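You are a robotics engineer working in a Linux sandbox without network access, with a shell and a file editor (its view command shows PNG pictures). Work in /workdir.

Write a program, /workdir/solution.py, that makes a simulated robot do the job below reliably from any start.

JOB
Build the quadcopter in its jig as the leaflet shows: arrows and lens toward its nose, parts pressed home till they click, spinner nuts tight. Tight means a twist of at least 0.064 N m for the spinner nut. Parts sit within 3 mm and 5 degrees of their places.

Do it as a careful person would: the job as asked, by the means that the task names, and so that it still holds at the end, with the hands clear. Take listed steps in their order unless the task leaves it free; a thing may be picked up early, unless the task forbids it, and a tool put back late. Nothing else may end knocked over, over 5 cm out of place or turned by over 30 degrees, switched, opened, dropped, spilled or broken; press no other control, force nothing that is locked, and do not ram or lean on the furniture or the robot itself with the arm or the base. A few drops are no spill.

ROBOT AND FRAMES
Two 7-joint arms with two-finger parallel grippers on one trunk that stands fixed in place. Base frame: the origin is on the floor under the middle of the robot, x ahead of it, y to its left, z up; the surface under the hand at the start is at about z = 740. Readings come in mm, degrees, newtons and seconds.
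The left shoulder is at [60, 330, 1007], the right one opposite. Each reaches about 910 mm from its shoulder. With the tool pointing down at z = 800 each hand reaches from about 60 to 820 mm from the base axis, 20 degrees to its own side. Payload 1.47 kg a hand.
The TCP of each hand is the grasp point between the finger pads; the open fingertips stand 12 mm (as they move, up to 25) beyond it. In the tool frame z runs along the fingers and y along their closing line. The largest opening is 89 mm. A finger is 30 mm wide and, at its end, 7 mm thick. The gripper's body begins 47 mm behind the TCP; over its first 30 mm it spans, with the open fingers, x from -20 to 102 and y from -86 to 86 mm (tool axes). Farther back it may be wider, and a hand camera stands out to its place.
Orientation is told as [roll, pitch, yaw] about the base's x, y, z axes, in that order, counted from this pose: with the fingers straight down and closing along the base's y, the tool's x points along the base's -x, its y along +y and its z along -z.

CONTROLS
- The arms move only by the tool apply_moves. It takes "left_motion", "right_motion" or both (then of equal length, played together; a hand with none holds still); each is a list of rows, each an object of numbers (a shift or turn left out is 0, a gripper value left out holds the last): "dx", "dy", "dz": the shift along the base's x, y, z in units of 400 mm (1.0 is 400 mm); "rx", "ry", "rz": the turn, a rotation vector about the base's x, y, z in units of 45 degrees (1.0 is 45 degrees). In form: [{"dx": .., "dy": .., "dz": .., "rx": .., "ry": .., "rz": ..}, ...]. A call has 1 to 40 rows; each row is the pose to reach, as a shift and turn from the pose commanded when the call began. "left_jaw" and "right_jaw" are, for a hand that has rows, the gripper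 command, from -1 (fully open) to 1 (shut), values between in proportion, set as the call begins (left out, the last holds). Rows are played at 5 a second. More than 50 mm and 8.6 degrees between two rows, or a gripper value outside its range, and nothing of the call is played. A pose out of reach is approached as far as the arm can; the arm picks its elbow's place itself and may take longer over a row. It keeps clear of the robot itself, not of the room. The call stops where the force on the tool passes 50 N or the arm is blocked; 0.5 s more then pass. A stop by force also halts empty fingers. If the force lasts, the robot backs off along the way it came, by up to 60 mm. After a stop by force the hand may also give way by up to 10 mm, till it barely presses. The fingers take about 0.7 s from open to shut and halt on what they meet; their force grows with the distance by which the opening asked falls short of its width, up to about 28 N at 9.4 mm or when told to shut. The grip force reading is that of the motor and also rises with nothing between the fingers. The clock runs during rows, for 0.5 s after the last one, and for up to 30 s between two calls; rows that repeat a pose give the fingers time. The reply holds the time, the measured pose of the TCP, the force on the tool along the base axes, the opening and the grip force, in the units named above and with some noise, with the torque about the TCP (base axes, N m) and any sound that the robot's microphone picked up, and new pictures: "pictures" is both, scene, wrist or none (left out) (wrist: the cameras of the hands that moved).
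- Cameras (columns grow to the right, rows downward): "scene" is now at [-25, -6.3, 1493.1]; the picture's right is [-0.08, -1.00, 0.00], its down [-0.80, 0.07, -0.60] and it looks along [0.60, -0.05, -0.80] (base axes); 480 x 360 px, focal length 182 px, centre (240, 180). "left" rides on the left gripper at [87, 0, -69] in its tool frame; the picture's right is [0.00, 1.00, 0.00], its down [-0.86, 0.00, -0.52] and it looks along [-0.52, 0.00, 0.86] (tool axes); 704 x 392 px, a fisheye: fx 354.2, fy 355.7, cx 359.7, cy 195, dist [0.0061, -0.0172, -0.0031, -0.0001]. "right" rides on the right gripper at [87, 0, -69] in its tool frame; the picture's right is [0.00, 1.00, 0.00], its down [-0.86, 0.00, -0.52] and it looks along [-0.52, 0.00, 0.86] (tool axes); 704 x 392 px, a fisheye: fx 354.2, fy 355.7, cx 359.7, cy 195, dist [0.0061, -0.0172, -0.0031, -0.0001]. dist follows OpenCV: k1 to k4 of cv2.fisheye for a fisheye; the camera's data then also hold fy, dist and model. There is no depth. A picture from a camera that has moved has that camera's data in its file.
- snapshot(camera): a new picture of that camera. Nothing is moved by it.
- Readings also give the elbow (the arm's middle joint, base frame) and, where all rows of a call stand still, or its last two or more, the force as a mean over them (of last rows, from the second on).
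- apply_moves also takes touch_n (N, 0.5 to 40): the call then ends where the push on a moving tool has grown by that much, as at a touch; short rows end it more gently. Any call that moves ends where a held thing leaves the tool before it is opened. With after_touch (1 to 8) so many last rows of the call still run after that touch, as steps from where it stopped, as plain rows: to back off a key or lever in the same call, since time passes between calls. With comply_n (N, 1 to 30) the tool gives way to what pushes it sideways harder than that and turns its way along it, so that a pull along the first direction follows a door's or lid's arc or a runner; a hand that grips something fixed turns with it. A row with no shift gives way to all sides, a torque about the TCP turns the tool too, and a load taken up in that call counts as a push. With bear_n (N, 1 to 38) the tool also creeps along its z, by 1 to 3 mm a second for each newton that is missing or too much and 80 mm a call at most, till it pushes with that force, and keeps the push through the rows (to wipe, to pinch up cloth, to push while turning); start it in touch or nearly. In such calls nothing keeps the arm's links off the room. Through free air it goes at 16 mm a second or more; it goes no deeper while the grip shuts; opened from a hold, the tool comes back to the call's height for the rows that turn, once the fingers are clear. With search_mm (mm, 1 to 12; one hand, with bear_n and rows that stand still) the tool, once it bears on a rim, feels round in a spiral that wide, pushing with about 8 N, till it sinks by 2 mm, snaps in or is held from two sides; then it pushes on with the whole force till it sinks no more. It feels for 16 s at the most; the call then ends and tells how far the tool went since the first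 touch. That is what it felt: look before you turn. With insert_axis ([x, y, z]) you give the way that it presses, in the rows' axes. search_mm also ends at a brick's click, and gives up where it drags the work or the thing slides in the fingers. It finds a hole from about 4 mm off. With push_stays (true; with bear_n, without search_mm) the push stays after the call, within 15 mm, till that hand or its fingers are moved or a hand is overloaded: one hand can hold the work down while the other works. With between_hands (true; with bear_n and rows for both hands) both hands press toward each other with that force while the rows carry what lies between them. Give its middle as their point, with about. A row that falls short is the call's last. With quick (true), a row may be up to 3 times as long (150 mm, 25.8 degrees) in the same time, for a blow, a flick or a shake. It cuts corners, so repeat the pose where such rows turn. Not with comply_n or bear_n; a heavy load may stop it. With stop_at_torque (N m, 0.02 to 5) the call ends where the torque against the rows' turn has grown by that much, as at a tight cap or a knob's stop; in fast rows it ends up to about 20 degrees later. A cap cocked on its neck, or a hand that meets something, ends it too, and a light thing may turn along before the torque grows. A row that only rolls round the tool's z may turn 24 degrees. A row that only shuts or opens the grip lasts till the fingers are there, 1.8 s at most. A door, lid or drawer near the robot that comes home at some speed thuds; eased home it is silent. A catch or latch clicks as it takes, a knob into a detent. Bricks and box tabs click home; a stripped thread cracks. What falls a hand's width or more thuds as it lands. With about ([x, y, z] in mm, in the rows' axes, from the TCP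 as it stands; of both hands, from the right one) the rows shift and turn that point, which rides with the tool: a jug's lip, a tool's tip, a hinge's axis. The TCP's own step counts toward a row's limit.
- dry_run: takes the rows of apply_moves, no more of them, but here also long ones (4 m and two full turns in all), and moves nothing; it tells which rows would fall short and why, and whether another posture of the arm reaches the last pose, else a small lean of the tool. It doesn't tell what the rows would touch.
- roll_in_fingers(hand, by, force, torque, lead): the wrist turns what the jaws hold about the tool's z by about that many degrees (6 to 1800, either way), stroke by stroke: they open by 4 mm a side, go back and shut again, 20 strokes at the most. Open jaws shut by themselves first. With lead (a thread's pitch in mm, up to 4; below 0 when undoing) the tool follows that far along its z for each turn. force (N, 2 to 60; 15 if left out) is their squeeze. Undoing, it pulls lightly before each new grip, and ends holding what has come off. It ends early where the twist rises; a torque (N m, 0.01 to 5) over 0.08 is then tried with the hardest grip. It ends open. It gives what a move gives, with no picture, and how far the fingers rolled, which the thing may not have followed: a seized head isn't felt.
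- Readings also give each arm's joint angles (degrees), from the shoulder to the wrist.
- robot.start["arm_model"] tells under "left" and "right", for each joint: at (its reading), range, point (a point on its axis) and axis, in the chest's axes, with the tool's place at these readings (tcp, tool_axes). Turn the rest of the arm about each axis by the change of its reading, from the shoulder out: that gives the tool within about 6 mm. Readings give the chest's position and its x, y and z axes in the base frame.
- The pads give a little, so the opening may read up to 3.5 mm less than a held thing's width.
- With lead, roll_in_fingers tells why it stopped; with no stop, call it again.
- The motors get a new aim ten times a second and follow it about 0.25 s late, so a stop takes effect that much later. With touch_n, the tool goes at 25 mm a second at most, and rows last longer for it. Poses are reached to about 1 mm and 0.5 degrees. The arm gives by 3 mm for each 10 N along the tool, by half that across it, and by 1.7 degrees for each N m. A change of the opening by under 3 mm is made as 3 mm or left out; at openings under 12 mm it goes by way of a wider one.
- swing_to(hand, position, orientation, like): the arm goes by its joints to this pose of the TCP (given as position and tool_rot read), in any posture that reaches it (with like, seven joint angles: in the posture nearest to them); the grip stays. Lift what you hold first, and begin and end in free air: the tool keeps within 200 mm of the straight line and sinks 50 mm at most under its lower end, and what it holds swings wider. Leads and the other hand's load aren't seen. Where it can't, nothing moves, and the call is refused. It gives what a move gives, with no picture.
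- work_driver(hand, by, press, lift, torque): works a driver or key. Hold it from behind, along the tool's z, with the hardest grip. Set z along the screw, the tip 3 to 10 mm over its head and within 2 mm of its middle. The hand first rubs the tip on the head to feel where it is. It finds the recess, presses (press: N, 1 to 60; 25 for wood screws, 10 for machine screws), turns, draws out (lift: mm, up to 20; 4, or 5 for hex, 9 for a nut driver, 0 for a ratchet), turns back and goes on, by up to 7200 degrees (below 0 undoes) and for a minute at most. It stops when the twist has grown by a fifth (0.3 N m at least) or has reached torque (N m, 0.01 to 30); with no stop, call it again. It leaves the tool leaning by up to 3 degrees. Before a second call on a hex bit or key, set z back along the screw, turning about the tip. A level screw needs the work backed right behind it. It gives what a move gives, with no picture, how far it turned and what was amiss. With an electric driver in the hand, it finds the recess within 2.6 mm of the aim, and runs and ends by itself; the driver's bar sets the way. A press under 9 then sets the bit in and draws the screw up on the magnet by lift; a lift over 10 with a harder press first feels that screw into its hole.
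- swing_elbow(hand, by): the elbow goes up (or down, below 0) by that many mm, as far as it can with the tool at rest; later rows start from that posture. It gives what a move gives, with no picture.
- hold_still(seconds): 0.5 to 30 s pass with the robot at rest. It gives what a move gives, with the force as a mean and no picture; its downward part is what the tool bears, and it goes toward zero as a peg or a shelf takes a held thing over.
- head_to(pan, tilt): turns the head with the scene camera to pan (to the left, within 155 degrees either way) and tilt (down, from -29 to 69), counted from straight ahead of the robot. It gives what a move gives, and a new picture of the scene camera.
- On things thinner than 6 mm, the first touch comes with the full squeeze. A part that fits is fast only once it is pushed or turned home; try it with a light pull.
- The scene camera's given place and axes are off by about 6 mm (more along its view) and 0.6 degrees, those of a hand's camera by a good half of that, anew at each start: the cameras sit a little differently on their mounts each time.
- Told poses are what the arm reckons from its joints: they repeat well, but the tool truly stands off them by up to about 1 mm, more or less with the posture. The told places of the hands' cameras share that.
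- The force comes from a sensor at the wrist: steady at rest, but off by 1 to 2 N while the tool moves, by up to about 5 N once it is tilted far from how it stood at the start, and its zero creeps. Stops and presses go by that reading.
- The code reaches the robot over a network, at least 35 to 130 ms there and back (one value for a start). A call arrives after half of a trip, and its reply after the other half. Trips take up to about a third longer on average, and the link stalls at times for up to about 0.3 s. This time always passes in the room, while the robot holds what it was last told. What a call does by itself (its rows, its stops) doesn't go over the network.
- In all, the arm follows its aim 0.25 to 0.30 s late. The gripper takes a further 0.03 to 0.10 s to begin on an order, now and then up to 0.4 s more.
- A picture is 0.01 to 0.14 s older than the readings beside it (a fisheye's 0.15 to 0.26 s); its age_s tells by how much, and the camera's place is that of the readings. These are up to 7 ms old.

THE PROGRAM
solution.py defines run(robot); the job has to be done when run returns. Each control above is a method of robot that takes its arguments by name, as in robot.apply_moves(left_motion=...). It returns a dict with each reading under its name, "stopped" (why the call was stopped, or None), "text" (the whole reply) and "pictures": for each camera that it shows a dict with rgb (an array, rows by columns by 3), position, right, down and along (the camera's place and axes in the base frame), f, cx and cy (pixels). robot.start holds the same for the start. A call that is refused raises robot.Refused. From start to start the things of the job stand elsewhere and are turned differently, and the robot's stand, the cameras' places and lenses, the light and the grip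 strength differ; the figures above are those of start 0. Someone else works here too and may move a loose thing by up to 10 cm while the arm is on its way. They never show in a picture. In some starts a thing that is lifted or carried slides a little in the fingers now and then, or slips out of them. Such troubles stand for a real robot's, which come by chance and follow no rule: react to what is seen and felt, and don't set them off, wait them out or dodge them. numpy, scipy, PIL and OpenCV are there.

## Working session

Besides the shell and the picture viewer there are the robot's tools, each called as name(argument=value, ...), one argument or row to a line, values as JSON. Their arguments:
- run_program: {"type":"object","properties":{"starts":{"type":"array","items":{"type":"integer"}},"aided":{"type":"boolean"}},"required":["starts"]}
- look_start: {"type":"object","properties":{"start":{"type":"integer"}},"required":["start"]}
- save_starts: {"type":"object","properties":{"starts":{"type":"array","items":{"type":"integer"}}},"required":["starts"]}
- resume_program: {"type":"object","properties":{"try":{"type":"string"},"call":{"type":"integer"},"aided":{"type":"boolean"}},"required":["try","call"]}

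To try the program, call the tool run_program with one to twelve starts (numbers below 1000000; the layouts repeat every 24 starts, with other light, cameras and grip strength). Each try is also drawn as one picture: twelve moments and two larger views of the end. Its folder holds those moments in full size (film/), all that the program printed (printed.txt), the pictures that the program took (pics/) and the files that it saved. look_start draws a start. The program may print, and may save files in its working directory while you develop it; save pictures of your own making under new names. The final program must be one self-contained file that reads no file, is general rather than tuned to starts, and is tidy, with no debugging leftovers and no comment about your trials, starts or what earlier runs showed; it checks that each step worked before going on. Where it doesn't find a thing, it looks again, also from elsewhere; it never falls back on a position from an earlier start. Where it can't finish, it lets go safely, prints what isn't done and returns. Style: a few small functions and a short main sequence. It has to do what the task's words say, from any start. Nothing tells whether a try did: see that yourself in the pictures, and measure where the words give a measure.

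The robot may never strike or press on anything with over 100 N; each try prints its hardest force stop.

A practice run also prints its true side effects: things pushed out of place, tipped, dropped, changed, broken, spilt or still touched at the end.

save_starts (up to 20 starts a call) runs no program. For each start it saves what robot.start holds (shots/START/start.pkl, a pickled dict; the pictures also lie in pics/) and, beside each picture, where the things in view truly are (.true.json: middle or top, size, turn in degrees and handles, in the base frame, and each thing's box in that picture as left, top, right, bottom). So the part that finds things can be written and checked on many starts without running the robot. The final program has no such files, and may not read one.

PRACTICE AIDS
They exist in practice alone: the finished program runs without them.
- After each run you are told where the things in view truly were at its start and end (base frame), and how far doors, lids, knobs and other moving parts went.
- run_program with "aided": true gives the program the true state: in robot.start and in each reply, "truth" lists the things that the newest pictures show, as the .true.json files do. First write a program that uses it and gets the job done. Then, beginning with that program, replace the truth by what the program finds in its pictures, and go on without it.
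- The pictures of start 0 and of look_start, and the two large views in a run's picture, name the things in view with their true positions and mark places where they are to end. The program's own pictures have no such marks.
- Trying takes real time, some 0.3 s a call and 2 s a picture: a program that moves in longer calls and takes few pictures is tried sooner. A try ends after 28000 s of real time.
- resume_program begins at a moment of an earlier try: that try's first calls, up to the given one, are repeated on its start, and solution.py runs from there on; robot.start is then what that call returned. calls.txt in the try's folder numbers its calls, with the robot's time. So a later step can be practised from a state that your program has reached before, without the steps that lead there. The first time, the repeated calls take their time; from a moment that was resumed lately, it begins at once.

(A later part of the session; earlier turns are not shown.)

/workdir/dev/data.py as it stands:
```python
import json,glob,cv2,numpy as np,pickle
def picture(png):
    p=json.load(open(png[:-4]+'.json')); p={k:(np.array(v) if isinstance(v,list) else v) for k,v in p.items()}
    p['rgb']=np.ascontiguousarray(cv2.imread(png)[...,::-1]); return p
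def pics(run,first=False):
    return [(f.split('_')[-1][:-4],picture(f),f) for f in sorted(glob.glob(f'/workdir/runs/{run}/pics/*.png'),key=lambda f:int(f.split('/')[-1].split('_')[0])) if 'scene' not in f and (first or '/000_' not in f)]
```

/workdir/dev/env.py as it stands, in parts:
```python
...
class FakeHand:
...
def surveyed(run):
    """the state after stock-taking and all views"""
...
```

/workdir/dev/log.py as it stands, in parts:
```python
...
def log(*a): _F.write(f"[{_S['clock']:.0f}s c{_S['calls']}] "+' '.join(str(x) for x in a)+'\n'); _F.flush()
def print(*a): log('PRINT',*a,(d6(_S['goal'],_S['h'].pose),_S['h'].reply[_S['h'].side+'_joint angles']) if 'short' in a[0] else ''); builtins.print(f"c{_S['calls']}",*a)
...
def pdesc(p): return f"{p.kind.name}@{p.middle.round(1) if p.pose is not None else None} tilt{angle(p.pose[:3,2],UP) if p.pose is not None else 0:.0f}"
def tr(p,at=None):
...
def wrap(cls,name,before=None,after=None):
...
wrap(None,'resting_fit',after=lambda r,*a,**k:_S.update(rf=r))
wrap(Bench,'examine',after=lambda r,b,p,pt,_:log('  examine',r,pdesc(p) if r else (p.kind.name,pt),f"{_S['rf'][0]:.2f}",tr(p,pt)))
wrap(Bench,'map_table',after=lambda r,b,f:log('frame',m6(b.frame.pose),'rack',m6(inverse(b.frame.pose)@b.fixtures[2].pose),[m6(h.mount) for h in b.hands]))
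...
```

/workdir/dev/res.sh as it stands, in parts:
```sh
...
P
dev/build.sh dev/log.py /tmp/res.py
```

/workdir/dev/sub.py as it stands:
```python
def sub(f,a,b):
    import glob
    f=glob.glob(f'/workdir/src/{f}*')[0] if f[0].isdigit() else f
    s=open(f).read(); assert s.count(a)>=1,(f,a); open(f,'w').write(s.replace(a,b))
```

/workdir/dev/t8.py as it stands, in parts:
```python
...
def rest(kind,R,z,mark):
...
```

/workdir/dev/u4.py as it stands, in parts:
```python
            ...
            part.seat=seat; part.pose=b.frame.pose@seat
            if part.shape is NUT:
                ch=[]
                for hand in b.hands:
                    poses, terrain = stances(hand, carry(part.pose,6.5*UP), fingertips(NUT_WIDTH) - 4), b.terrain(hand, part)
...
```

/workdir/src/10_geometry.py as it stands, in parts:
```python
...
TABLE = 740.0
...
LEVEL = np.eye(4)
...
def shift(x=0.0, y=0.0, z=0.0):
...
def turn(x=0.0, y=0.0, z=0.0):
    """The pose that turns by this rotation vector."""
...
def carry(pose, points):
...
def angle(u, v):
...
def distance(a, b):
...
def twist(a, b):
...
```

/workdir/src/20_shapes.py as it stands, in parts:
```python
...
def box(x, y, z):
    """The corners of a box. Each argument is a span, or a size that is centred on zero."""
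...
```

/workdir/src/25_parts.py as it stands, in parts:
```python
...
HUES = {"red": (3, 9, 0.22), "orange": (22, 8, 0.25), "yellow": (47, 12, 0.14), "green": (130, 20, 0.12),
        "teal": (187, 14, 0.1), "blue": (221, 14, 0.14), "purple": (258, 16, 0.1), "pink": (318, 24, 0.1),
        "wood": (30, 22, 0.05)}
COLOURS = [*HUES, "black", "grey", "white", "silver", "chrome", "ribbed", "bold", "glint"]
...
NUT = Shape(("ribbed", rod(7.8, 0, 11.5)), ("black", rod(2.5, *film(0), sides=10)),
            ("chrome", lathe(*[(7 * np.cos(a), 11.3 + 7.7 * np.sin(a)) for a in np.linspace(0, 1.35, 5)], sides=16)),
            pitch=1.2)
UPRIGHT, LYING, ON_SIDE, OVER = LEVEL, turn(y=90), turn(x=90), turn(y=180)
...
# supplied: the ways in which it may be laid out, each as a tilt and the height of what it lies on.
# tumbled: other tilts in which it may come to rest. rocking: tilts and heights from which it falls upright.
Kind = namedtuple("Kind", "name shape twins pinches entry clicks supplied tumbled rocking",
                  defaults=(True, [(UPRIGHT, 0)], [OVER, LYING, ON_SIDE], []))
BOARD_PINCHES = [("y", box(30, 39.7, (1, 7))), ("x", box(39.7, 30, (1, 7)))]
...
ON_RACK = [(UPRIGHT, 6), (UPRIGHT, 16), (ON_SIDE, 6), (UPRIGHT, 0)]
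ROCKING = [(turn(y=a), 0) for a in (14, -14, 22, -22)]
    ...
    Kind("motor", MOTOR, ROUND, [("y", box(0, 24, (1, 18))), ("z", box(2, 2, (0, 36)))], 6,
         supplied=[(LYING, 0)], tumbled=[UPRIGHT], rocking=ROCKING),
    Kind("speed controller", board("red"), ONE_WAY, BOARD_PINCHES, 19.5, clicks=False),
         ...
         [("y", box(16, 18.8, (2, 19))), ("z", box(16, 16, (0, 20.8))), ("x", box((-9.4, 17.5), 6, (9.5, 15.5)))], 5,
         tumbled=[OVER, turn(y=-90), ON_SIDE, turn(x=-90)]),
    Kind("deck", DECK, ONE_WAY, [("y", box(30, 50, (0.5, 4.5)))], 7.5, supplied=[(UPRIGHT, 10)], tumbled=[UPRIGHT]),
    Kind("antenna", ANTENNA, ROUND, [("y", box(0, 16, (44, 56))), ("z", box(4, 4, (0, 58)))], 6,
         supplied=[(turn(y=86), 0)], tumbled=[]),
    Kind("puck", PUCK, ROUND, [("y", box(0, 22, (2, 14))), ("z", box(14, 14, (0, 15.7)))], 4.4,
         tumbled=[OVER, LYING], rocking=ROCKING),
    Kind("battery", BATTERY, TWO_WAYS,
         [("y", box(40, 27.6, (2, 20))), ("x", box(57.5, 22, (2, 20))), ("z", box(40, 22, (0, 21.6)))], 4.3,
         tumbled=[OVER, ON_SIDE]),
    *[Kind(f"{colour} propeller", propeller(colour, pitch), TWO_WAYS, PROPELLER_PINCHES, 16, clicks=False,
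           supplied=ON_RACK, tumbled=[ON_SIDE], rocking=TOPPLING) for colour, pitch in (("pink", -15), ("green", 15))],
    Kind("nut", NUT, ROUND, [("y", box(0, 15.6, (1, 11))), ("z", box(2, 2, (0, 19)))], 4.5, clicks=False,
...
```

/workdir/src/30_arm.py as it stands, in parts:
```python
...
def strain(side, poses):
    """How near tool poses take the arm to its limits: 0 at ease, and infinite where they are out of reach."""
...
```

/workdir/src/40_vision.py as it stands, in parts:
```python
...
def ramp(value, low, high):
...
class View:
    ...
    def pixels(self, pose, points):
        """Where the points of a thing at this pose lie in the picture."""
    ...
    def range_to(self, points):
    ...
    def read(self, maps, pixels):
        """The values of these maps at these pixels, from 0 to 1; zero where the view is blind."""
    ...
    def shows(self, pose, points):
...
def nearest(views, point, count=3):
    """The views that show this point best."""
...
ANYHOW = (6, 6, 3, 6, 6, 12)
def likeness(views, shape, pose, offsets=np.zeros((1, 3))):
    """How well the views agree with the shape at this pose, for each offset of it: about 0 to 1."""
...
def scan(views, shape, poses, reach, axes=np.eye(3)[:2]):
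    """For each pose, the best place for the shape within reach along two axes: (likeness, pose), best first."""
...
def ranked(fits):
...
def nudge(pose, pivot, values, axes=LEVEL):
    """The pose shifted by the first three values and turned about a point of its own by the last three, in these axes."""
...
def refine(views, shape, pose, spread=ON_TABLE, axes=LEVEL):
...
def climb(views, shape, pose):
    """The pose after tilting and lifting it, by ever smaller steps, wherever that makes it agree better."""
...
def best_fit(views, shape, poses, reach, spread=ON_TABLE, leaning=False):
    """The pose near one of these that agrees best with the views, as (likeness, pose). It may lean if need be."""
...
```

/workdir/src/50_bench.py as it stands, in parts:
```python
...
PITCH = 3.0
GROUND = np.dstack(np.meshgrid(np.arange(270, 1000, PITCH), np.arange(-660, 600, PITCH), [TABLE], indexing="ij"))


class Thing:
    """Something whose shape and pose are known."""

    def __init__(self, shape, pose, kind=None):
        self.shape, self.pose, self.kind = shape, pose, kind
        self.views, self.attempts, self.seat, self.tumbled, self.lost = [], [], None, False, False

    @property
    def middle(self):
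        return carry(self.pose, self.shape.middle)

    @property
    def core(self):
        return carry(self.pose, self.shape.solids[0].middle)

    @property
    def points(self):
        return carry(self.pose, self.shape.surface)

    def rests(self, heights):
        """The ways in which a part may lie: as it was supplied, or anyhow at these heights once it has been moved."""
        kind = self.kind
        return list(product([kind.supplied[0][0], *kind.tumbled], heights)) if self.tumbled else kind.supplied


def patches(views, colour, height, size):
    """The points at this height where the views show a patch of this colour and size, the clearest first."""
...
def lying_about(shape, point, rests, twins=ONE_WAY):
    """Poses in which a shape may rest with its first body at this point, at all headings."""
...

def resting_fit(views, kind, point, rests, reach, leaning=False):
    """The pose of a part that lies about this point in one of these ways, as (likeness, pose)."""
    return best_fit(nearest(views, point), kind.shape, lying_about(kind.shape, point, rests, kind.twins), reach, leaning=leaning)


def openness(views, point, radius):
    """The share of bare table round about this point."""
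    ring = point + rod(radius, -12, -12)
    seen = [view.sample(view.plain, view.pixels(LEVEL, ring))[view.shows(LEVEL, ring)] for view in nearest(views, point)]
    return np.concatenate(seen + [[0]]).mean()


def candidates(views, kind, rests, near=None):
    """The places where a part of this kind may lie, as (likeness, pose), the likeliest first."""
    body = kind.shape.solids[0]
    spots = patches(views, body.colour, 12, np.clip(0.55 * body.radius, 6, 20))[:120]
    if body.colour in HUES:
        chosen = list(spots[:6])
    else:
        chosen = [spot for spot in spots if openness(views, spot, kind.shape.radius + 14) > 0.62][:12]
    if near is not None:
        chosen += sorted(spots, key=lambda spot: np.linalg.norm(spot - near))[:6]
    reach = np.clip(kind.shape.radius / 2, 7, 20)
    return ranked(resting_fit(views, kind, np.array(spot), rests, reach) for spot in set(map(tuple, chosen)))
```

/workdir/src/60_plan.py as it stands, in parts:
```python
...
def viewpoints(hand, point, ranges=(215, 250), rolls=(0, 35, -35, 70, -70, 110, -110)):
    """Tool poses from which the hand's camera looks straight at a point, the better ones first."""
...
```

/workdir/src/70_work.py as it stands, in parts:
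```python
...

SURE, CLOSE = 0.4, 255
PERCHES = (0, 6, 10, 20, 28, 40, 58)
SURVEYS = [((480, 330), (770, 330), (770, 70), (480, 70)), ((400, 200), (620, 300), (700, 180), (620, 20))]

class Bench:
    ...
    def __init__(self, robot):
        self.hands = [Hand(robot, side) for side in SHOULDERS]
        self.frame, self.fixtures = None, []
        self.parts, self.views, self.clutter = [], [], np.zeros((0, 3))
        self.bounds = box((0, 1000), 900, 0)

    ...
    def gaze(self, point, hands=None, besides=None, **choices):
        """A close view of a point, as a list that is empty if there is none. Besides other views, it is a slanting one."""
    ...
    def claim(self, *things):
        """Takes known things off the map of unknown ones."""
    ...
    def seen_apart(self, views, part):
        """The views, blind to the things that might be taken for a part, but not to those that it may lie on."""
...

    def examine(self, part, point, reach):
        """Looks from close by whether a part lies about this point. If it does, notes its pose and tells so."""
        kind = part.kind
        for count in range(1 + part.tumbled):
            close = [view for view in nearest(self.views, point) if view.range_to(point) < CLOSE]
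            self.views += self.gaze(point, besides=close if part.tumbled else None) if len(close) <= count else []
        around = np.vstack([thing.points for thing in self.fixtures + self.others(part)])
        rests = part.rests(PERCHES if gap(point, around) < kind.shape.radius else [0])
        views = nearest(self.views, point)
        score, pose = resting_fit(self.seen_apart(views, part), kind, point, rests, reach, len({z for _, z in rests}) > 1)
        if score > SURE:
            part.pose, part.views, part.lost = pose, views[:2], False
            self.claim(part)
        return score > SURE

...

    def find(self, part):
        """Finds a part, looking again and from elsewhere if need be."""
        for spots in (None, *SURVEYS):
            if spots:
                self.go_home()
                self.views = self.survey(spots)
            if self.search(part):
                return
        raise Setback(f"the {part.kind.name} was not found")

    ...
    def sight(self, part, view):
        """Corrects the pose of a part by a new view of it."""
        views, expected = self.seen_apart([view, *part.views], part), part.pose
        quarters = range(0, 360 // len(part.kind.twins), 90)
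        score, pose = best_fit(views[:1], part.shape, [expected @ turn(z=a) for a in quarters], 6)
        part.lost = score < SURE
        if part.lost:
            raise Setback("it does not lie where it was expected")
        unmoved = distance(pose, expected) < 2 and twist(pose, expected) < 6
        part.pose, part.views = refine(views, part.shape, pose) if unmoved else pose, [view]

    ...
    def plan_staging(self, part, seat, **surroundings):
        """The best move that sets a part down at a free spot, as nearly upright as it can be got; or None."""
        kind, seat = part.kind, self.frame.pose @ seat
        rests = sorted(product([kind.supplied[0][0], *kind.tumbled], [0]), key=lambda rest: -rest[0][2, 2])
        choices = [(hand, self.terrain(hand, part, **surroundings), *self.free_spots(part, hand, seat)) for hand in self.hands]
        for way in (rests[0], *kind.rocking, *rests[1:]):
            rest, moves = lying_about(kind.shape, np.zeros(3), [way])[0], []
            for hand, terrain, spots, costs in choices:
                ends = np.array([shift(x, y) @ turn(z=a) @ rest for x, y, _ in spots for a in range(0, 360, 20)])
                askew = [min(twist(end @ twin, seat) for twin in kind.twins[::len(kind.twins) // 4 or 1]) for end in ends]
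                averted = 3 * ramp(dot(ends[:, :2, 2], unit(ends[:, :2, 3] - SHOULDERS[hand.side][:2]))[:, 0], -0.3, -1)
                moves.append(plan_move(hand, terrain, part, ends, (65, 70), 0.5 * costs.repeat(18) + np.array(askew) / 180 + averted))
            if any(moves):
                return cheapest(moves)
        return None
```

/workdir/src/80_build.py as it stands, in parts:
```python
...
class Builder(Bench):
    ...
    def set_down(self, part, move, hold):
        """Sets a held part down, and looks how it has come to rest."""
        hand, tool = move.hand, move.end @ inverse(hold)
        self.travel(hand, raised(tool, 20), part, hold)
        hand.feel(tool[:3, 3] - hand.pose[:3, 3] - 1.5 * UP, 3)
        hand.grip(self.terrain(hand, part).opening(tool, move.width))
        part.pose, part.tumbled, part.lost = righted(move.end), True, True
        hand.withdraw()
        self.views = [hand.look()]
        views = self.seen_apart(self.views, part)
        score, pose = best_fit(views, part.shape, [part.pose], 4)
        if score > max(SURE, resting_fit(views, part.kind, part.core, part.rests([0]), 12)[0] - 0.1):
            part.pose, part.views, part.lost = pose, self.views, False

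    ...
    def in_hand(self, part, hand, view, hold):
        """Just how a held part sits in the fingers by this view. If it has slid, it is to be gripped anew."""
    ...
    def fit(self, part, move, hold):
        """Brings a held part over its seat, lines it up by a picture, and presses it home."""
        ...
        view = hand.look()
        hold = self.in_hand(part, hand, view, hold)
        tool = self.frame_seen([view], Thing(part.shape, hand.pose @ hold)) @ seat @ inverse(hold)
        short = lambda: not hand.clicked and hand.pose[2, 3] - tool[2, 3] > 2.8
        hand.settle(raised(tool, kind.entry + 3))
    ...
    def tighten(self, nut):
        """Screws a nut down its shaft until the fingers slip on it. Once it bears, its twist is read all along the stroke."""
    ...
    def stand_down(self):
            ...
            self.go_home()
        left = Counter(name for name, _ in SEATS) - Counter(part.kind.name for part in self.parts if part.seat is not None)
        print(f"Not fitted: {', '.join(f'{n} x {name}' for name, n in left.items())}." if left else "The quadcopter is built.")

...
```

View /workdir/v/a.png

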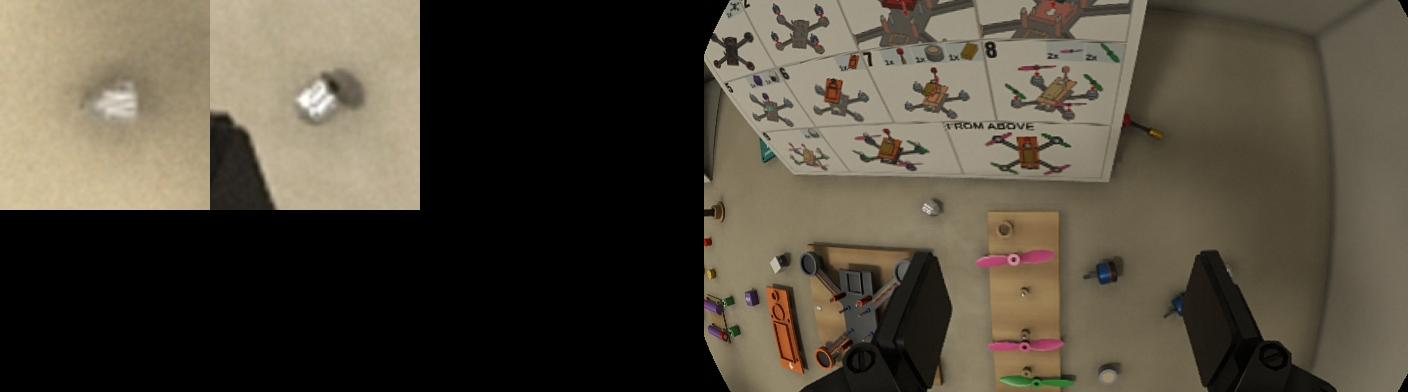

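```bash
cd /workdir; python - <<'E'
exec(open('dev/sub.py').read())
s=open('src/50_bench.py').read()
a=s.index('def resting_fit'); b=s.index('def openness')
s=s[:a]+'''def resting_fit(views, kind, point, rests, reach):
    """The pose of a part that lies about this point in one of these ways, as (likeness, pose)."""
    views, poses = nearest(views, point), lying_about(kind.shape, point, rests, kind.twins)
    return best_fit(views, kind.shape, poses, reach, leaning=rests is ON_RACK)


def patch_centre(views, body, point):
    """The place in space, near this point, where all the views show the colour of a body."""
    line = np.arange(-20 - body.radius, 20 + body.radius, PITCH)
    points = np.stack(np.meshgrid(point[0] + line, point[1] + line, TABLE + np.arange(-24, 100, PITCH), indexing="ij"), -1)
    seen = [np.maximum(view.read(COLOURS.index(body.colour), view.pixels(LEVEL, points)), 0.3 * ~view.shows(LEVEL, points))
            for view in views]
    merit = ndimage.gaussian_filter(np.min(seen, 0), 0.4 * body.radius / PITCH, mode="constant") * (points[..., 2] > TABLE + 3)
    return points.reshape(-1, 3)[merit.argmax()]


def loose_fit(views, kind, point):
    """The pose of a part that has come to rest anyhow about this point, as (likeness, pose)."""
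    shape, core = kind.shape, kind.shape.solids[0].middle
    point = patch_centre(views, kind.shape.solids[0], point)
    spins = [turn(z=a) @ turn(y=b) @ turn(z=c) for a, b, c in product(range(0, 360, 24), range(15, 180, 30), range(0, 360, 45))
             if c < 360 / len(kind.twins)]
    poses = [pose for _, pose in scan(views, shape, [shift(*point) @ spin @ shift(*-core) for spin in spins], 2.4)[:4]]
    for _ in range(2):
        poses = [refine(views, shape, climb(views, shape, pose), ANYHOW) for pose in poses]
        score, best = ranked((likeness(views, shape, pose)[0], pose) for pose in poses)[0]
        poses = [best, *[pose for _, pose in scan(views, shape, [nudge(best, core, way, best) for way in CUBE], 2.4)[:2]]]
    flat = [resting_fit(views, kind, point, list(product(kind.tilts, [height])), 6) for height in (0, 10)]
    return ranked([(score - 0.05, best), *flat])[0]


'''+s[b:]
a=s.index('def candidates')
s=s[:a]+'''def candidates(views, part, area):
    """The places in an area where a part may lie, as (likeness, point), the likeliest first."""
    kind, body = part.kind, part.shape.solids[0]
    spots = patches(views, body.colour, 12, np.clip(0.55 * body.radius, 6, 20))
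    spots = spots[(np.clip(spots, area.min(0), area.max(0)) == spots)[:, :2].all(1)][:120]
    if body.colour in HUES:
        chosen = list(spots[:8])
    else:
        chosen = [spot for spot in spots if openness(views, spot, part.shape.radius + 14) > 0.62][:12]
    if part.tumbled:
        chosen += sorted(spots, key=lambda spot: np.linalg.norm(spot - part.middle))[:5]
    reach = np.clip(part.shape.radius / 2, 7, 20)
    fits = [resting_fit(views, kind, np.array(spot), part.rests, reach) for spot in set(map(tuple, chosen))]
    return ranked((score, carry(pose, body.middle)) for score, pose in fits)
'''
s=s.replace('''    def rests(self, heights):
        """The ways in which a part may lie: as it was supplied, or anyhow at these heights once it has been moved."""
        kind = self.kind
        return list(product([kind.supplied[0][0], *kind.tumbled], heights)) if self.tumbled else kind.supplied
''','''    @property
    def rests(self):
        """The ways in which a part may lie: as it was supplied, or on any of its sides once it has been moved."""
        return list(product(self.kind.tilts, [0])) if self.tumbled else self.kind.supplied
''')
s=s.replace('''[TABLE], indexing="ij"))
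''','''[TABLE], indexing="ij"))
CUBE = np.c_[np.zeros((24, 3)), Rotation.create_group("O").as_rotvec(degrees=True)]
''')
open('src/50_bench.py','w').write(s)

sub('25','''Kind = namedtuple("Kind", "name shape twins pinches entry clicks supplied tumbled rocking",
                  defaults=(True, [(UPRIGHT, 0)], [OVER, LYING, ON_SIDE], []))''','''Kind = namedtuple("Kind", "name shape twins pinches entry clicks supplied tilts rocking",
                  defaults=(True, [(UPRIGHT, 0)], [UPRIGHT, LYING, ON_SIDE, OVER], []))''')
sub('25',"# tumbled: other tilts in which it may come to rest. rocking:","# tilts: those in which it rests on the table, the most upright first. rocking:")
sub('25',"tumbled=[UPRIGHT], rocking=ROCKING","tilts=[UPRIGHT, LYING], rocking=ROCKING")
sub('25',"tumbled=[OVER, turn(y=-90), ON_SIDE, turn(x=-90)]","tilts=[UPRIGHT, turn(y=-90), ON_SIDE, turn(x=-90), OVER]")
sub('25',"supplied=[(UPRIGHT, 10)], tumbled=[UPRIGHT]","supplied=[(UPRIGHT, 10)], tilts=[UPRIGHT]")
sub('25',"tumbled=[]","tilts=[turn(y=86)]")
sub('25',"tumbled=[OVER, LYING]","tilts=[UPRIGHT, LYING, OVER]")
sub('25',"tumbled=[OVER, ON_SIDE]","tilts=[UPRIGHT, ON_SIDE, OVER]")
sub('25',"tumbled=[ON_SIDE]","tilts=[UPRIGHT, ON_SIDE]")
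sub('70',"sorted(product([kind.supplied[0][0], *kind.tumbled], [0]), key=lambda rest: -rest[0][2, 2])","list(product(kind.tilts, [0]))")
sub('70','''SURE, CLOSE = 0.4, 255
PERCHES = (0, 6, 10, 20, 28, 40, 58)
SURVEYS = [((480, 330), (770, 330), (770, 70), (480, 70)), ((400, 200), (620, 300), (700, 180), (620, 20))]''','''SURE, CERTAIN, CLOSE = 0.4, 0.55, 255
SURVEYS = [((480, 330), (800, 430), (770, 70), (480, 70)), ((400, 200), (620, 440), (780, 250), (620, 20))]''')
s=open('src/70_work.py').read()
a=s.index('    def examine'); b=s.index('    def find(')
s=s[:a]+'''    def examine(self, part, point):
        """How well a part fits about this point when seen from close by, as (likeness, pose, views)."""
        close = lambda: [view for view in nearest(self.views, point) if view.range_to(point) < CLOSE]
        for count in range(3 if part.tumbled else 1):
            if len(close()) <= count:
                self.views += self.gaze(point, besides=close() if count else None)
        views = nearest(self.views, point)
        if part.tumbled:
            score, pose = loose_fit(self.seen_apart(views, part), part.kind, point)
        else:
            score, pose = resting_fit(self.seen_apart(views, part), part.kind, point, part.rests, max(6, part.shape.radius / 4))
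        return score - 0.1 * (not close()), pose, views[:2]

    def search(self, part):
        """Looks for a part in the views at hand and checks the likeliest places; tells whether it is found."""
        fits = candidates(self.seen_apart(self.views, part), part, self.frame.middle + box(720, 1140, 0))
        if part.tumbled:
            fits = ranked((score + 0.2 * ramp(np.linalg.norm(point - part.middle), 200, 60), point) for score, point in fits)
        found = [(SURE, None, [])]
        for score, point in fits[:4]:
            if score > 0.6 * SURE and ranked(found)[0][0] < CERTAIN:
                found.append(self.examine(part, point))
        _, pose, views = ranked(found)[0]
        if views:
            part.pose, part.views, part.lost = pose, views, False
            self.claim(part)
        return bool(views)

'''+s[b:]
open('src/70_work.py','w').write(s)
sub('70',"        self.bounds = box((0, 1000), 900, 0)","        self.bounds = box((0, 1000), 1000, 0)")
sub('70','''        part.lost = score < SURE
        if part.lost:''','''        moved = distance(pose, expected) > 4 or twist(pose, expected) > 10
        part.lost = score < SURE or (moved and score < CERTAIN)
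        if part.lost:''')
sub('80',"part.rests([0]), 12)","part.rests, 12)")
sub('80',"        hold = self.in_hand(part, hand, view, hold)\n","        hold = hold if part.shape is NUT else self.in_hand(part, hand, view, hold)\n")
sub('80','''            if part.shape is NUT:
                self.tighten(part)
''','''            if part.shape is NUT:
                part.loose = not self.tighten(part)
''')
sub('50',"self.views, self.attempts, self.seat, self.tumbled, self.lost = [], [], None, False, False","self.views, self.attempts, self.seat = [], [], None\n        self.tumbled = self.lost = self.loose = False")
sub('80',"for part in self.parts if part.seat is not None)\n        print","for part in self.parts if part.seat is not None and not part.loose)\n        print")
s=open('dev/log.py').read().split('\n')
s=[l if not l.startswith("wrap(Bench,'examine'") else "wrap(Bench,'examine',after=lambda r,b,p,pt:log('  examine',r[0]>SURE,pdesc(Thing(p.shape,r[1],p.kind)),f'{r[0]:.2f}',tr(p,pt)))" for l in s]
open('dev/log.py','w').write('\n'.join(s))
E
cat > dev/u11.py <<'E'
exec(open('/workdir/dev/env.py').read())
import resource
h=FakeHand('right'); print([strain('right',viewpoints(h,np.array([x,-y,TABLE]),[380],[0])[1]).round(2) for S in SURVEYS for x,y in S])
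b,V=surveyed('040_start20'); b.views=V; b.gaze=lambda *a,**k:[]
for k in (5,8,0,14):
    part=b.parts[k]; p0=part.pose
    for part.tumbled in (False,True):
        t=time.time(); r=b.examine(part,part.core); print(part.kind.name,part.tumbled,round(r[0],2),round(distance(r[1],p0),1),round(angle(r[1][:3,2],p0[:3,2])),round(time.time()-t,1),end='; ')
    t=time.time(); print(b.search(part),round(time.time()-t))
print(resource.getrusage(0).ru_maxrss//1024)
E
dev/build.sh dev/log.py; python dev/u11.py
```

```text
1759 /workdir/solution.py
[0.63, 0.02, 0.01, 0.17, inf, 0.22, 0.05, 0.16]
flight controller False 0.82 0.0 0 1.1; flight controller True 0.82 0.0 0 13.7; True 23
antenna False 0.72 0.0 0 0.4; antenna True 0.72 0.3 0 3.6; True 7
motor False 0.67 0.3 0 0.4; motor True 0.67 0.3 0 4.0; True 8
camera False 0.6 0.0 0 0.3; camera True 0.6 0.0 0 6.9; True 23
366
```

```bash
cd /workdir; sed -i 's/((400, 200), (620, 440)/((470, 200), (620, 440)/' src/70_work.py; dev/build.sh dev/log.py; (for i in $(seq 200); do free -m | awk 'NR==2{print $3}'; sleep 15; done > /tmp/mem.txt 2>&1 &)
```

```text
1759 /workdir/solution.py
```

run_program(
  starts=[12,13,14,15,20],
  aided=true,
)

```text
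start 12: the program ran to its end; ended at 36 s after 22 calls; force stops 1, the hardest at 50 N; side effects: none; picture: runs/041_start12/film.png
truly, at the start (base frame, mm): green propeller middle [525.0, -69.0, 750.0], turned -90.0 degrees; pink propeller middle [598.0, -99.0, 750.0], turned -94.0 degrees; green propeller middle [560.0, -85.0, 760.0], turned -88.0 degrees; pink propeller middle [670.0, -77.0, 750.0], turned -76.0 degrees; speed controller middle [731.0, 215.0, 744.0], turned -129.0 degrees; brushless motor middle [646.0, -318.0, 752.0], turned -158.0 degrees; brushless motor middle [708.0, -215.0, 752.0], turned 138.0 degrees; spinner nut middle [778.0, -156.0, 748.0], turned -176.0 degrees; brushless motor middle [621.0, -215.0, 752.0], turned -38.0 degrees; spinner nut middle [468.0, -328.0, 748.0], turned 123.0 degrees; brushless motor middle [765.0, -284.0, 752.0], turned 94.0 degrees; spinner nut middle [343.0, -202.0, 748.0], turned 74.0 degrees; flight controller middle [412.0, 118.0, 744.0], turned -38.0 degrees; nose camera middle [693.0, 437.0, 750.0], turned 60.0 degrees; radio receiver middle [474.0, 85.0, 749.0], turned -162.0 degrees; top deck middle [566.0, 290.0, 755.0], turned -90.0 degrees
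truly, at the end (base frame, mm): green propeller middle [525.0, -69.0, 750.0], turned -90.0 degrees; pink propeller middle [598.0, -99.0, 750.0], turned -94.0 degrees; green propeller middle [560.0, -85.0, 760.0], turned -88.0 degrees; pink propeller middle [670.0, -77.0, 750.0], turned -76.0 degrees; speed controller middle [731.0, 215.0, 744.0], turned -129.0 degrees; brushless motor middle [646.0, -318.0, 752.0], turned -158.0 degrees; spinner nut middle [735.0, 32.0, 748.0], turned 46.0 degrees; brushless motor middle [708.0, -215.0, 752.0], turned 138.0 degrees; spinner nut middle [778.0, -156.0, 748.0], turned -176.0 degrees; brushless motor middle [621.0, -215.0, 752.0], turned -38.0 degrees; spinner nut middle [468.0, -328.0, 748.0], turned 123.0 degrees; brushless motor middle [765.0, -284.0, 752.0], turned 94.0 degrees; spinner nut middle [343.0, -202.0, 748.0], turned 74.0 degrees; flight controller middle [412.0, 118.0, 744.0], turned -38.0 degrees; nose camera middle [693.0, 437.0, 750.0], turned 60.0 degrees; radio receiver middle [474.0, 85.0, 749.0], turned -162.0 degrees
c18 Stopped: the right arm was stopped: stopped (right hand): the force on the tool passed its limit at 50 N (the readings are from after the stop); the commanded pose is now the measured one.
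c24 Not fitted: 4 x motor, 1 x speed controller, 1 x flight controller, 1 x receiver, 1 x camera, 1 x deck, 1 x puck, 1 x antenna, 1 x battery, 2 x pink propeller, 2 x green propeller, 4 x nut.

start 13: the program ran to its end; ended at 994 s after 486 calls; force stops 0; side effects: none; picture: runs/041_start13/film.png
truly, at the start (base frame, mm): green propeller middle [519.0, -195.0, 750.0], turned -113.0 degrees; pink propeller middle [592.0, -187.0, 750.0], turned -92.0 degrees; green propeller middle [549.0, -178.0, 750.0], turned -98.0 degrees; pink propeller middle [683.0, -195.0, 750.0], turned -88.0 degrees; speed controller middle [746.0, 157.0, 744.0], turned -147.0 degrees; brushless motor middle [337.0, -65.0, 752.0], turned 122.0 degrees; spinner nut middle [618.0, -329.0, 748.0], turned -34.0 degrees; brushless motor middle [402.0, -333.0, 752.0], turned 91.0 degrees; spinner nut middle [443.0, -160.0, 748.0], turned 1.0 degrees; brushless motor middle [759.0, -118.0, 752.0], turned 122.0 degrees; spinner nut middle [448.0, -26.0, 748.0], turned -81.0 degrees; brushless motor middle [650.0, -111.0, 752.0], turned -149.0 degrees; spinner nut middle [392.0, -256.0, 748.0], turned -61.0 degrees; flight controller middle [395.0, 219.0, 744.0], turned 127.0 degrees; nose camera middle [440.0, 148.0, 750.0], turned 107.0 degrees; radio receiver middle [460.0, 71.0, 749.0], turned -87.0 degrees
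truly, at the end (base frame, mm): green propeller middle [519.0, -195.0, 750.0], turned -113.0 degrees; pink propeller middle [592.0, -187.0, 750.0], turned -92.0 degrees; green propeller middle [549.0, -178.0, 750.0], turned -98.0 degrees; pink propeller middle [683.0, -195.0, 750.0], turned -88.0 degrees; speed controller middle [614.0, 21.0, 775.0], turned -90.0 degrees; brushless motor middle [549.0, -54.0, 786.0], turned 56.0 degrees; spinner nut middle [618.0, -329.0, 748.0], turned -34.0 degrees; brushless motor middle [549.0, 94.0, 786.0], turned 146.0 degrees; spinner nut middle [443.0, -160.0, 748.0], turned 1.0 degrees; brushless motor middle [681.0, 94.0, 786.0], turned 56.0 degrees; spinner nut middle [448.0, -26.0, 748.0], turned -81.0 degrees; brushless motor middle [681.0, -54.0, 786.0], turned 149.0 degrees; spinner nut middle [392.0, -256.0, 748.0], turned -61.0 degrees; flight controller middle [615.0, 20.0, 783.0], turned -90.0 degrees; nose camera middle [561.0, 20.0, 779.0], turned -90.0 degrees; top deck middle [626.0, 20.0, 799.0], turned -90.0 degrees
c123 Trying the motor again: it does not lie where it was expected.
c437 Trying the antenna again: no way to grip it was found.
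c442 Trying the antenna again: no way to grip it was found.
c446 Trying the antenna again: no way to grip it was found.
c450 Trying the antenna again: no way to grip it was found.
c454 Trying the antenna again: no way to grip it was found.
c458 Trying the antenna again: no way to grip it was found.
c462 Trying the antenna again: no way to grip it was found.
c466 Trying the antenna again: no way to grip it was found.
c470 Trying the antenna again: no way to grip it was found.
c474 Trying the antenna again: no way to grip it was found.
c478 Trying the antenna again: no way to grip it was found.
c482 Trying the antenna again: no way to grip it was found.
c482 Stopped: the antenna could not be fitted.
c488 Not fitted: 1 x antenna, 1 x battery, 2 x pink propeller, 2 x green propeller, 4 x nut.

start 14: the program ran to its end; ended at 2808 s after 1538 calls; force stops 0; side effects: none; picture: runs/041_start14/film.png
truly, at the start (base frame, mm): green propeller middle [590.0, -195.0, 750.0], turned -103.0 degrees; pink propeller middle [662.0, -206.0, 750.0], turned -42.0 degrees; green propeller middle [623.0, -191.0, 750.0], turned -90.0 degrees; pink propeller middle [690.0, -185.0, 750.0], turned -72.0 degrees; speed controller middle [497.0, 19.0, 744.0], turned -23.0 degrees; spinner nut middle [510.0, -70.0, 748.0], turned -160.0 degrees; brushless motor middle [412.0, -140.0, 752.0], turned 117.0 degrees; spinner nut middle [755.0, -322.0, 748.0], turned 102.0 degrees; brushless motor middle [509.0, -301.0, 752.0], turned -37.0 degrees; spinner nut middle [754.0, -374.0, 748.0], turned 132.0 degrees; brushless motor middle [772.0, -265.0, 752.0], turned 141.0 degrees; spinner nut middle [715.0, -429.0, 748.0], turned 98.0 degrees; flight controller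 middle [655.0, 273.0, 744.0], turned -144.0 degrees; nose camera middle [784.0, 236.0, 750.0], turned -23.0 degrees; radio receiver middle [847.0, 219.0, 749.0], turned -124.0 degrees; top deck middle [616.0, 190.0, 755.0], turned -90.0 degrees
truly, at the end (base frame, mm): green propeller middle [600.0, 95.0, 792.0], turned -139.0 degrees; pink propeller middle [731.0, 94.0, 792.0], turned -42.0 degrees; green propeller middle [730.0, -54.0, 792.0], turned -139.0 degrees; pink propeller middle [598.0, -53.0, 792.0], turned 137.0 degrees; speed controller middle [665.0, 21.0, 775.0], turned -90.0 degrees; brushless motor middle [731.0, -54.0, 786.0], turned -40.0 degrees; spinner nut middle [599.0, -54.0, 806.0], turned -115.0 degrees; brushless motor middle [599.0, -54.0, 786.0], turned -8.0 degrees; spinner nut middle [731.0, -54.0, 806.0], turned -77.0 degrees; brushless motor middle [599.0, 94.0, 786.0], turned -120.0 degrees; spinner nut middle [731.0, 94.0, 806.0], turned 108.0 degrees; brushless motor middle [731.0, 94.0, 786.0], turned -177.0 degrees; spinner nut middle [599.0, 94.0, 806.0], turned 7.0 degrees; nose camera middle [611.0, 20.0, 779.0], turned -90.0 degrees; top deck middle [676.0, 20.0, 799.0], turned -90.0 degrees; drone battery middle [659.0, 20.0, 809.0], turned -90.0 degrees
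c276 Trying the motor again: it did not go into its seat.
c385 Trying the receiver again: it slipped out of the fingers.
c546 Trying the antenna again: it has slid in the fingers.
c579 Trying the antenna again: it has slid in the fingers.
c603 Trying the antenna again: it has slid in the fingers.
c639 Trying the battery again: it slipped out of the fingers.
c844 Trying the green propeller again: it slipped out of the fingers.
c845 Trying the green propeller again: the right arm was stopped: stopped (right hand): the held thing left the tool; the commanded pose is now the measured one.
c855 Trying the green propeller again: no way to grip it was found.
c1001 Trying the pink propeller again: it slipped out of the fingers.
c1010 Trying the pink propeller again: no way to grip it was found.
c1071 Trying the nut again: it does not lie where it was expected.
c1117 Trying the nut again: the left arm falls short of its aim.
c1540 The quadcopter is built.

start 15: the program ran to its end; ended at 161 s after 56 calls; force stops 0; side effects: none; picture: runs/041_start15/film.png
truly, at the start (base frame, mm): green propeller middle [510.0, -286.0, 760.0], turned -93.0 degrees; pink propeller middle [594.0, -284.0, 750.0], turned -85.0 degrees; green propeller middle [545.0, -296.0, 750.0], turned -92.0 degrees; pink propeller middle [698.0, -275.0, 750.0], turned -83.0 degrees; speed controller middle [494.0, -123.0, 744.0], turned -124.0 degrees; brushless motor middle [346.0, -275.0, 752.0], turned 86.0 degrees; brushless motor middle [681.0, -368.0, 752.0], turned 11.0 degrees; spinner nut middle [399.0, -272.0, 748.0], turned -20.0 degrees; brushless motor middle [391.0, -182.0, 752.0], turned 31.0 degrees; spinner nut middle [469.0, -183.0, 748.0], turned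 143.0 degrees; brushless motor middle [637.0, -459.0, 752.0], turned 32.0 degrees; spinner nut middle [679.0, -520.0, 748.0], turned 17.0 degrees; flight controller middle [841.0, 103.0, 744.0], turned 107.0 degrees; nose camera middle [673.0, 73.0, 750.0], turned 35.0 degrees; radio receiver middle [605.0, 168.0, 749.0], turned -86.0 degrees; top deck middle [566.0, 90.0, 755.0], turned -90.0 degrees
truly, at the end (base frame, mm): green propeller middle [510.0, -286.0, 760.0], turned -93.0 degrees; pink propeller middle [594.0, -284.0, 750.0], turned -85.0 degrees; green propeller middle [545.0, -296.0, 750.0], turned -92.0 degrees; pink propeller middle [698.0, -275.0, 750.0], turned -83.0 degrees; speed controller middle [494.0, -123.0, 744.0], turned -124.0 degrees; brushless motor middle [346.0, -275.0, 752.0], turned 86.0 degrees; spinner nut middle [751.0, -180.0, 748.0], turned -122.0 degrees; spinner nut middle [399.0, -272.0, 748.0], turned -20.0 degrees; brushless motor middle [391.0, -182.0, 752.0], turned 31.0 degrees; spinner nut middle [469.0, -183.0, 748.0], turned 143.0 degrees; brushless motor middle [637.0, -459.0, 752.0], turned 32.0 degrees; flight controller middle [841.0, 103.0, 744.0], turned 107.0 degrees; nose camera middle [673.0, 73.0, 750.0], turned 35.0 degrees; radio receiver middle [605.0, 168.0, 749.0], turned -86.0 degrees; top deck middle [566.0, 90.0, 755.0], turned -90.0 degrees; drone battery middle [434.0, -81.0, 751.0], turned 174.0 degrees
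c54 Stopped: no clear way was found for the right hand.
c58 Not fitted: 4 x motor, 1 x speed controller, 1 x flight controller, 1 x receiver, 1 x camera, 1 x deck, 1 x puck, 1 x antenna, 1 x battery, 2 x pink propeller, 2 x green propeller, 4 x nut.

start 20: the program ran to its end; ended at 2307 s after 1209 calls; force stops 0; side effects: none; picture: runs/041_start20/film.png
truly, at the start (base frame, mm): green propeller middle [560.0, -135.0, 760.0], turned -94.0 degrees; pink propeller middle [670.0, -149.0, 750.0], turned -98.0 degrees; green propeller middle [611.0, -158.0, 750.0], turned -121.0 degrees; pink propeller middle [741.0, -138.0, 750.0], turned -83.0 degrees; speed controller middle [709.0, 224.0, 744.0], turned 120.0 degrees; brushless motor middle [671.0, -381.0, 752.0], turned 73.0 degrees; spinner nut middle [442.0, -42.0, 748.0], turned -100.0 degrees; brushless motor middle [515.0, -20.0, 752.0], turned 32.0 degrees; spinner nut middle [848.0, -220.0, 748.0], turned 170.0 degrees; brushless motor middle [555.0, -291.0, 752.0], turned -135.0 degrees; spinner nut middle [856.0, -314.0, 748.0], turned 115.0 degrees; brushless motor middle [738.0, -280.0, 752.0], turned -179.0 degrees; spinner nut middle [402.0, -199.0, 748.0], turned 128.0 degrees; flight controller middle [478.0, 282.0, 744.0], turned -101.0 degrees; nose camera middle [775.0, 265.0, 750.0], turned 167.0 degrees; radio receiver middle [787.0, 12.0, 749.0], turned 83.0 degrees
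truly, at the end (base frame, mm): green propeller middle [730.0, -4.0, 792.0], turned -139.0 degrees; pink propeller middle [598.0, -3.0, 792.0], turned 138.0 degrees; green propeller middle [598.0, 144.0, 792.0], turned -139.0 degrees; pink propeller middle [730.0, 144.0, 792.0], turned 139.0 degrees; brushless motor middle [731.0, 144.0, 786.0], turned 110.0 degrees; spinner nut middle [599.0, -4.0, 806.0], turned -7.0 degrees; brushless motor middle [599.0, -4.0, 786.0], turned 126.0 degrees; spinner nut middle [731.0, -4.0, 806.0], turned -80.0 degrees; brushless motor middle [599.0, 144.0, 786.0], turned 51.0 degrees; spinner nut middle [731.0, 144.0, 806.0], turned 101.0 degrees; brushless motor middle [731.0, -4.0, 786.0], turned -39.0 degrees; spinner nut middle [599.0, 144.0, 806.0], turned 40.0 degrees; nose camera middle [611.0, 70.0, 779.0], turned -90.0 degrees; top deck middle [676.0, 70.0, 799.0], turned -90.0 degrees; drone battery middle [659.0, 70.0, 809.0], turned -90.0 degrees; navigation puck middle [707.0, 70.0, 806.0], turned 36.0 degrees
c327 Trying the receiver again: it does not lie where it was expected.
c508 Trying the antenna again: it has slid in the fingers.
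c534 Trying the antenna again: it has slid in the fingers.
c1061 Trying the nut again: it slipped out of the fingers.
c1076 Trying the nut again: it has shifted.
c1211 The quadcopter is built.
```

```bash
cd /workdir; ls; wc -l src/*.py; ls runs 2>/dev/null | tail; cat dev/l; cat dev/lg; cat dev/env.py
```

```text
dev
pics
runs
shots
solution.py
src
start0
v
  106 src/10_geometry.py
  114 src/20_shapes.py
  122 src/25_parts.py
  209 src/30_arm.py
  304 src/40_vision.py
  163 src/50_bench.py
  174 src/60_plan.py
  212 src/70_work.py
  256 src/80_build.py
 1660 total
040_start19
040_start20
040_start21
040_start22
040_start23
041_start12
041_start13
041_start14
041_start15
041_start20
#!/bin/bash
/workdir/dev/lg "$@" | grep -v "\] frame \[\|withdraw\|close True\|INSTALL" 
#!/bin/bash
# lg run from_call to_call
awk -v a=$2 -v b=$3 '{c=$2; gsub(/[^0-9]/,"",c)} /^\[/ && c+0>=a && c+0<=b' /workdir/runs/$1/log.txt | sed 's/^\[[0-9]*s //; s/  */ /g; s/\[ /[/g; s/\. / /g; s/\.\]/]/g; s/-0\([] ]\)/0\1/g' | cut -c1-${4:-200}
import sys,glob,time,pickle,json,os; sys.path.insert(0,'/workdir/dev')
os.environ['OPENBLAS_NUM_THREADS']='1'
for f in sorted(glob.glob('/workdir/src/*.py')): exec(compile(open(f).read(),f,'exec'))
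cv2.setNumThreads(1)
from vis import grid,lab,load
from data import pics,picture
np.set_printoptions(precision=2,suppress=True,linewidth=200,legacy='1.25')
class FakeHand:
    def __init__(s,side,mount=None): s.side=side; s.mount=np.eye(4) if mount is None else mount; s.lens=shift(86.7,0,-68.8)@turn(y=-31.14)@turn(z=90); s.cast=None; s.opening=89
def castof(P):
    A=np.array([p['rgb'][20:240:4,100:600:4] for p in P]).reshape(-1,3).astype('f')+1; return np.median(A/A.mean(1,keepdims=True),0)
def m6(M): return np.r_[M[:3,3],turn_between(np.eye(4),M)]
def draw(v,items,centre=None,w=120,h=120,sc=2,text=''):
    u,vv=v.pixels(np.eye(4),np.array(centre,float)) if centre is not None else (352,196)
    if centre is None: w,h=704,392
    M=np.array([[sc,0,sc*(w/2-u)],[0,sc,sc*(h/2-vv)]])
    im=cv2.warpAffine(np.ascontiguousarray(v.picture['rgb'][...,::-1]),M,(int(w*sc),int(h*sc)),flags=cv2.INTER_CUBIC)
    im=np.clip(im.astype('f')*max(1,210/max(30,np.percentile(im,99))),0,255).astype('u1')
    for sh,pose in items:
        for q in v.outline(sh,pose)[1]@M[:,:2].T+M[:,2]: cv2.circle(im,(int(q[0]*16),int(q[1]*16)),10,(255,255,0),-1,cv2.LINE_AA,4)
    return lab(im,text)
def truths(n): return json.load(open(f'/workdir/shots/{n%24}/pics/000_scene.true.json'))['things']
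def runviews(run):
    """call -> function giving the View"""
    F={tuple(np.round(json.load(open(f))['position'],1)):f[:-5]+'.png' for f in sorted(glob.glob(f'/workdir/runs/{run}/pics/*.json')) if 'true' not in f}
    K=np.array(list(F)); names=list(F.values()); out={}
    for c,s,meta,op,pose,mount,cast,lens in pickle.load(open(f'/workdir/runs/{run}/views.pkl','rb')):
        def make(s=s,meta=meta,op=op,pose=pose,mount=mount,cast=cast,lens=lens):
            h=FakeHand(s,mount); h.cast,h.lens,h.pose,h.opening=cast,lens,pose,op
            return View(h,dict(meta,rgb=picture(names[np.linalg.norm(K-meta['position'],axis=1).argmin()])['rgb']),op)
        out[c]=make
    return out
def state(run,call):
    c=max(k for k in [int(f.split('_')[-1][:-4]) for f in glob.glob(f'/workdir/runs/{run}/state_*')] if k<=call)
    d=pickle.load(open(f'/workdir/runs/{run}/state_{c}.pkl','rb')); b=Builder.__new__(Builder); b.hands=[]
    for side,(mount,cast,lens,load) in zip(SHOULDERS,d['hands']):
        h=FakeHand(side,mount); h.cast,h.lens=cast,lens; h.aim=h.pose=h.home=shift(*SHOULDERS[side])@shift(290)@OUTWARD; b.hands.append(h)
    b.frame,b.clutter,b.bounds,b.parts,b.views=Thing(FRAME,d['frame']),d['clutter'],d['bounds'],[],[]; b.fixtures=[b.frame,Thing(JIG,d['frame']),Thing(RACK,d['rack'])]
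    for name,pose,seat,tumbled,lost in d['parts']:
        p=Thing(KINDS[name].shape,pose,KINDS[name]); p.seat,p.tumbled,p.lost=seat,tumbled,lost; b.parts.append(p)
    return b
def terms(v,shape,pose):
    _,pixels,normals,colours,ends=v.outline(shape,pose); F=shape.faces(v.eye(pose)); sh=v.shows(pose,F[0])
    T=[(pixels,edge_map(normals),1+ends,0.5),(pixels+3.5*normals,colours,ends,-0.3),*(v.mirror_terms if shape is NUT else v.paint_terms)(shape,pose,*(c[sh] for c in F))]
    return np.array([w*(v.read(np.broadcast_to(m,len(at)),at)*s).sum()/max(s.sum(),2) for at,m,s,w in T])
def surveyed(run):
    """the state after stock-taking and all views"""
    b=state(run,10**6) if glob.glob(f'/workdir/runs/{run}/state_*') else None
    R=runviews(run); P=pics(run); H={}
    for c,f in R.items():
        v=f(); H[v.hand.side]=v.hand
    if b:
        for h in b.hands: H[h.side]=h
    return b,[View(H[s],p,89) for s,p,f in P]
```

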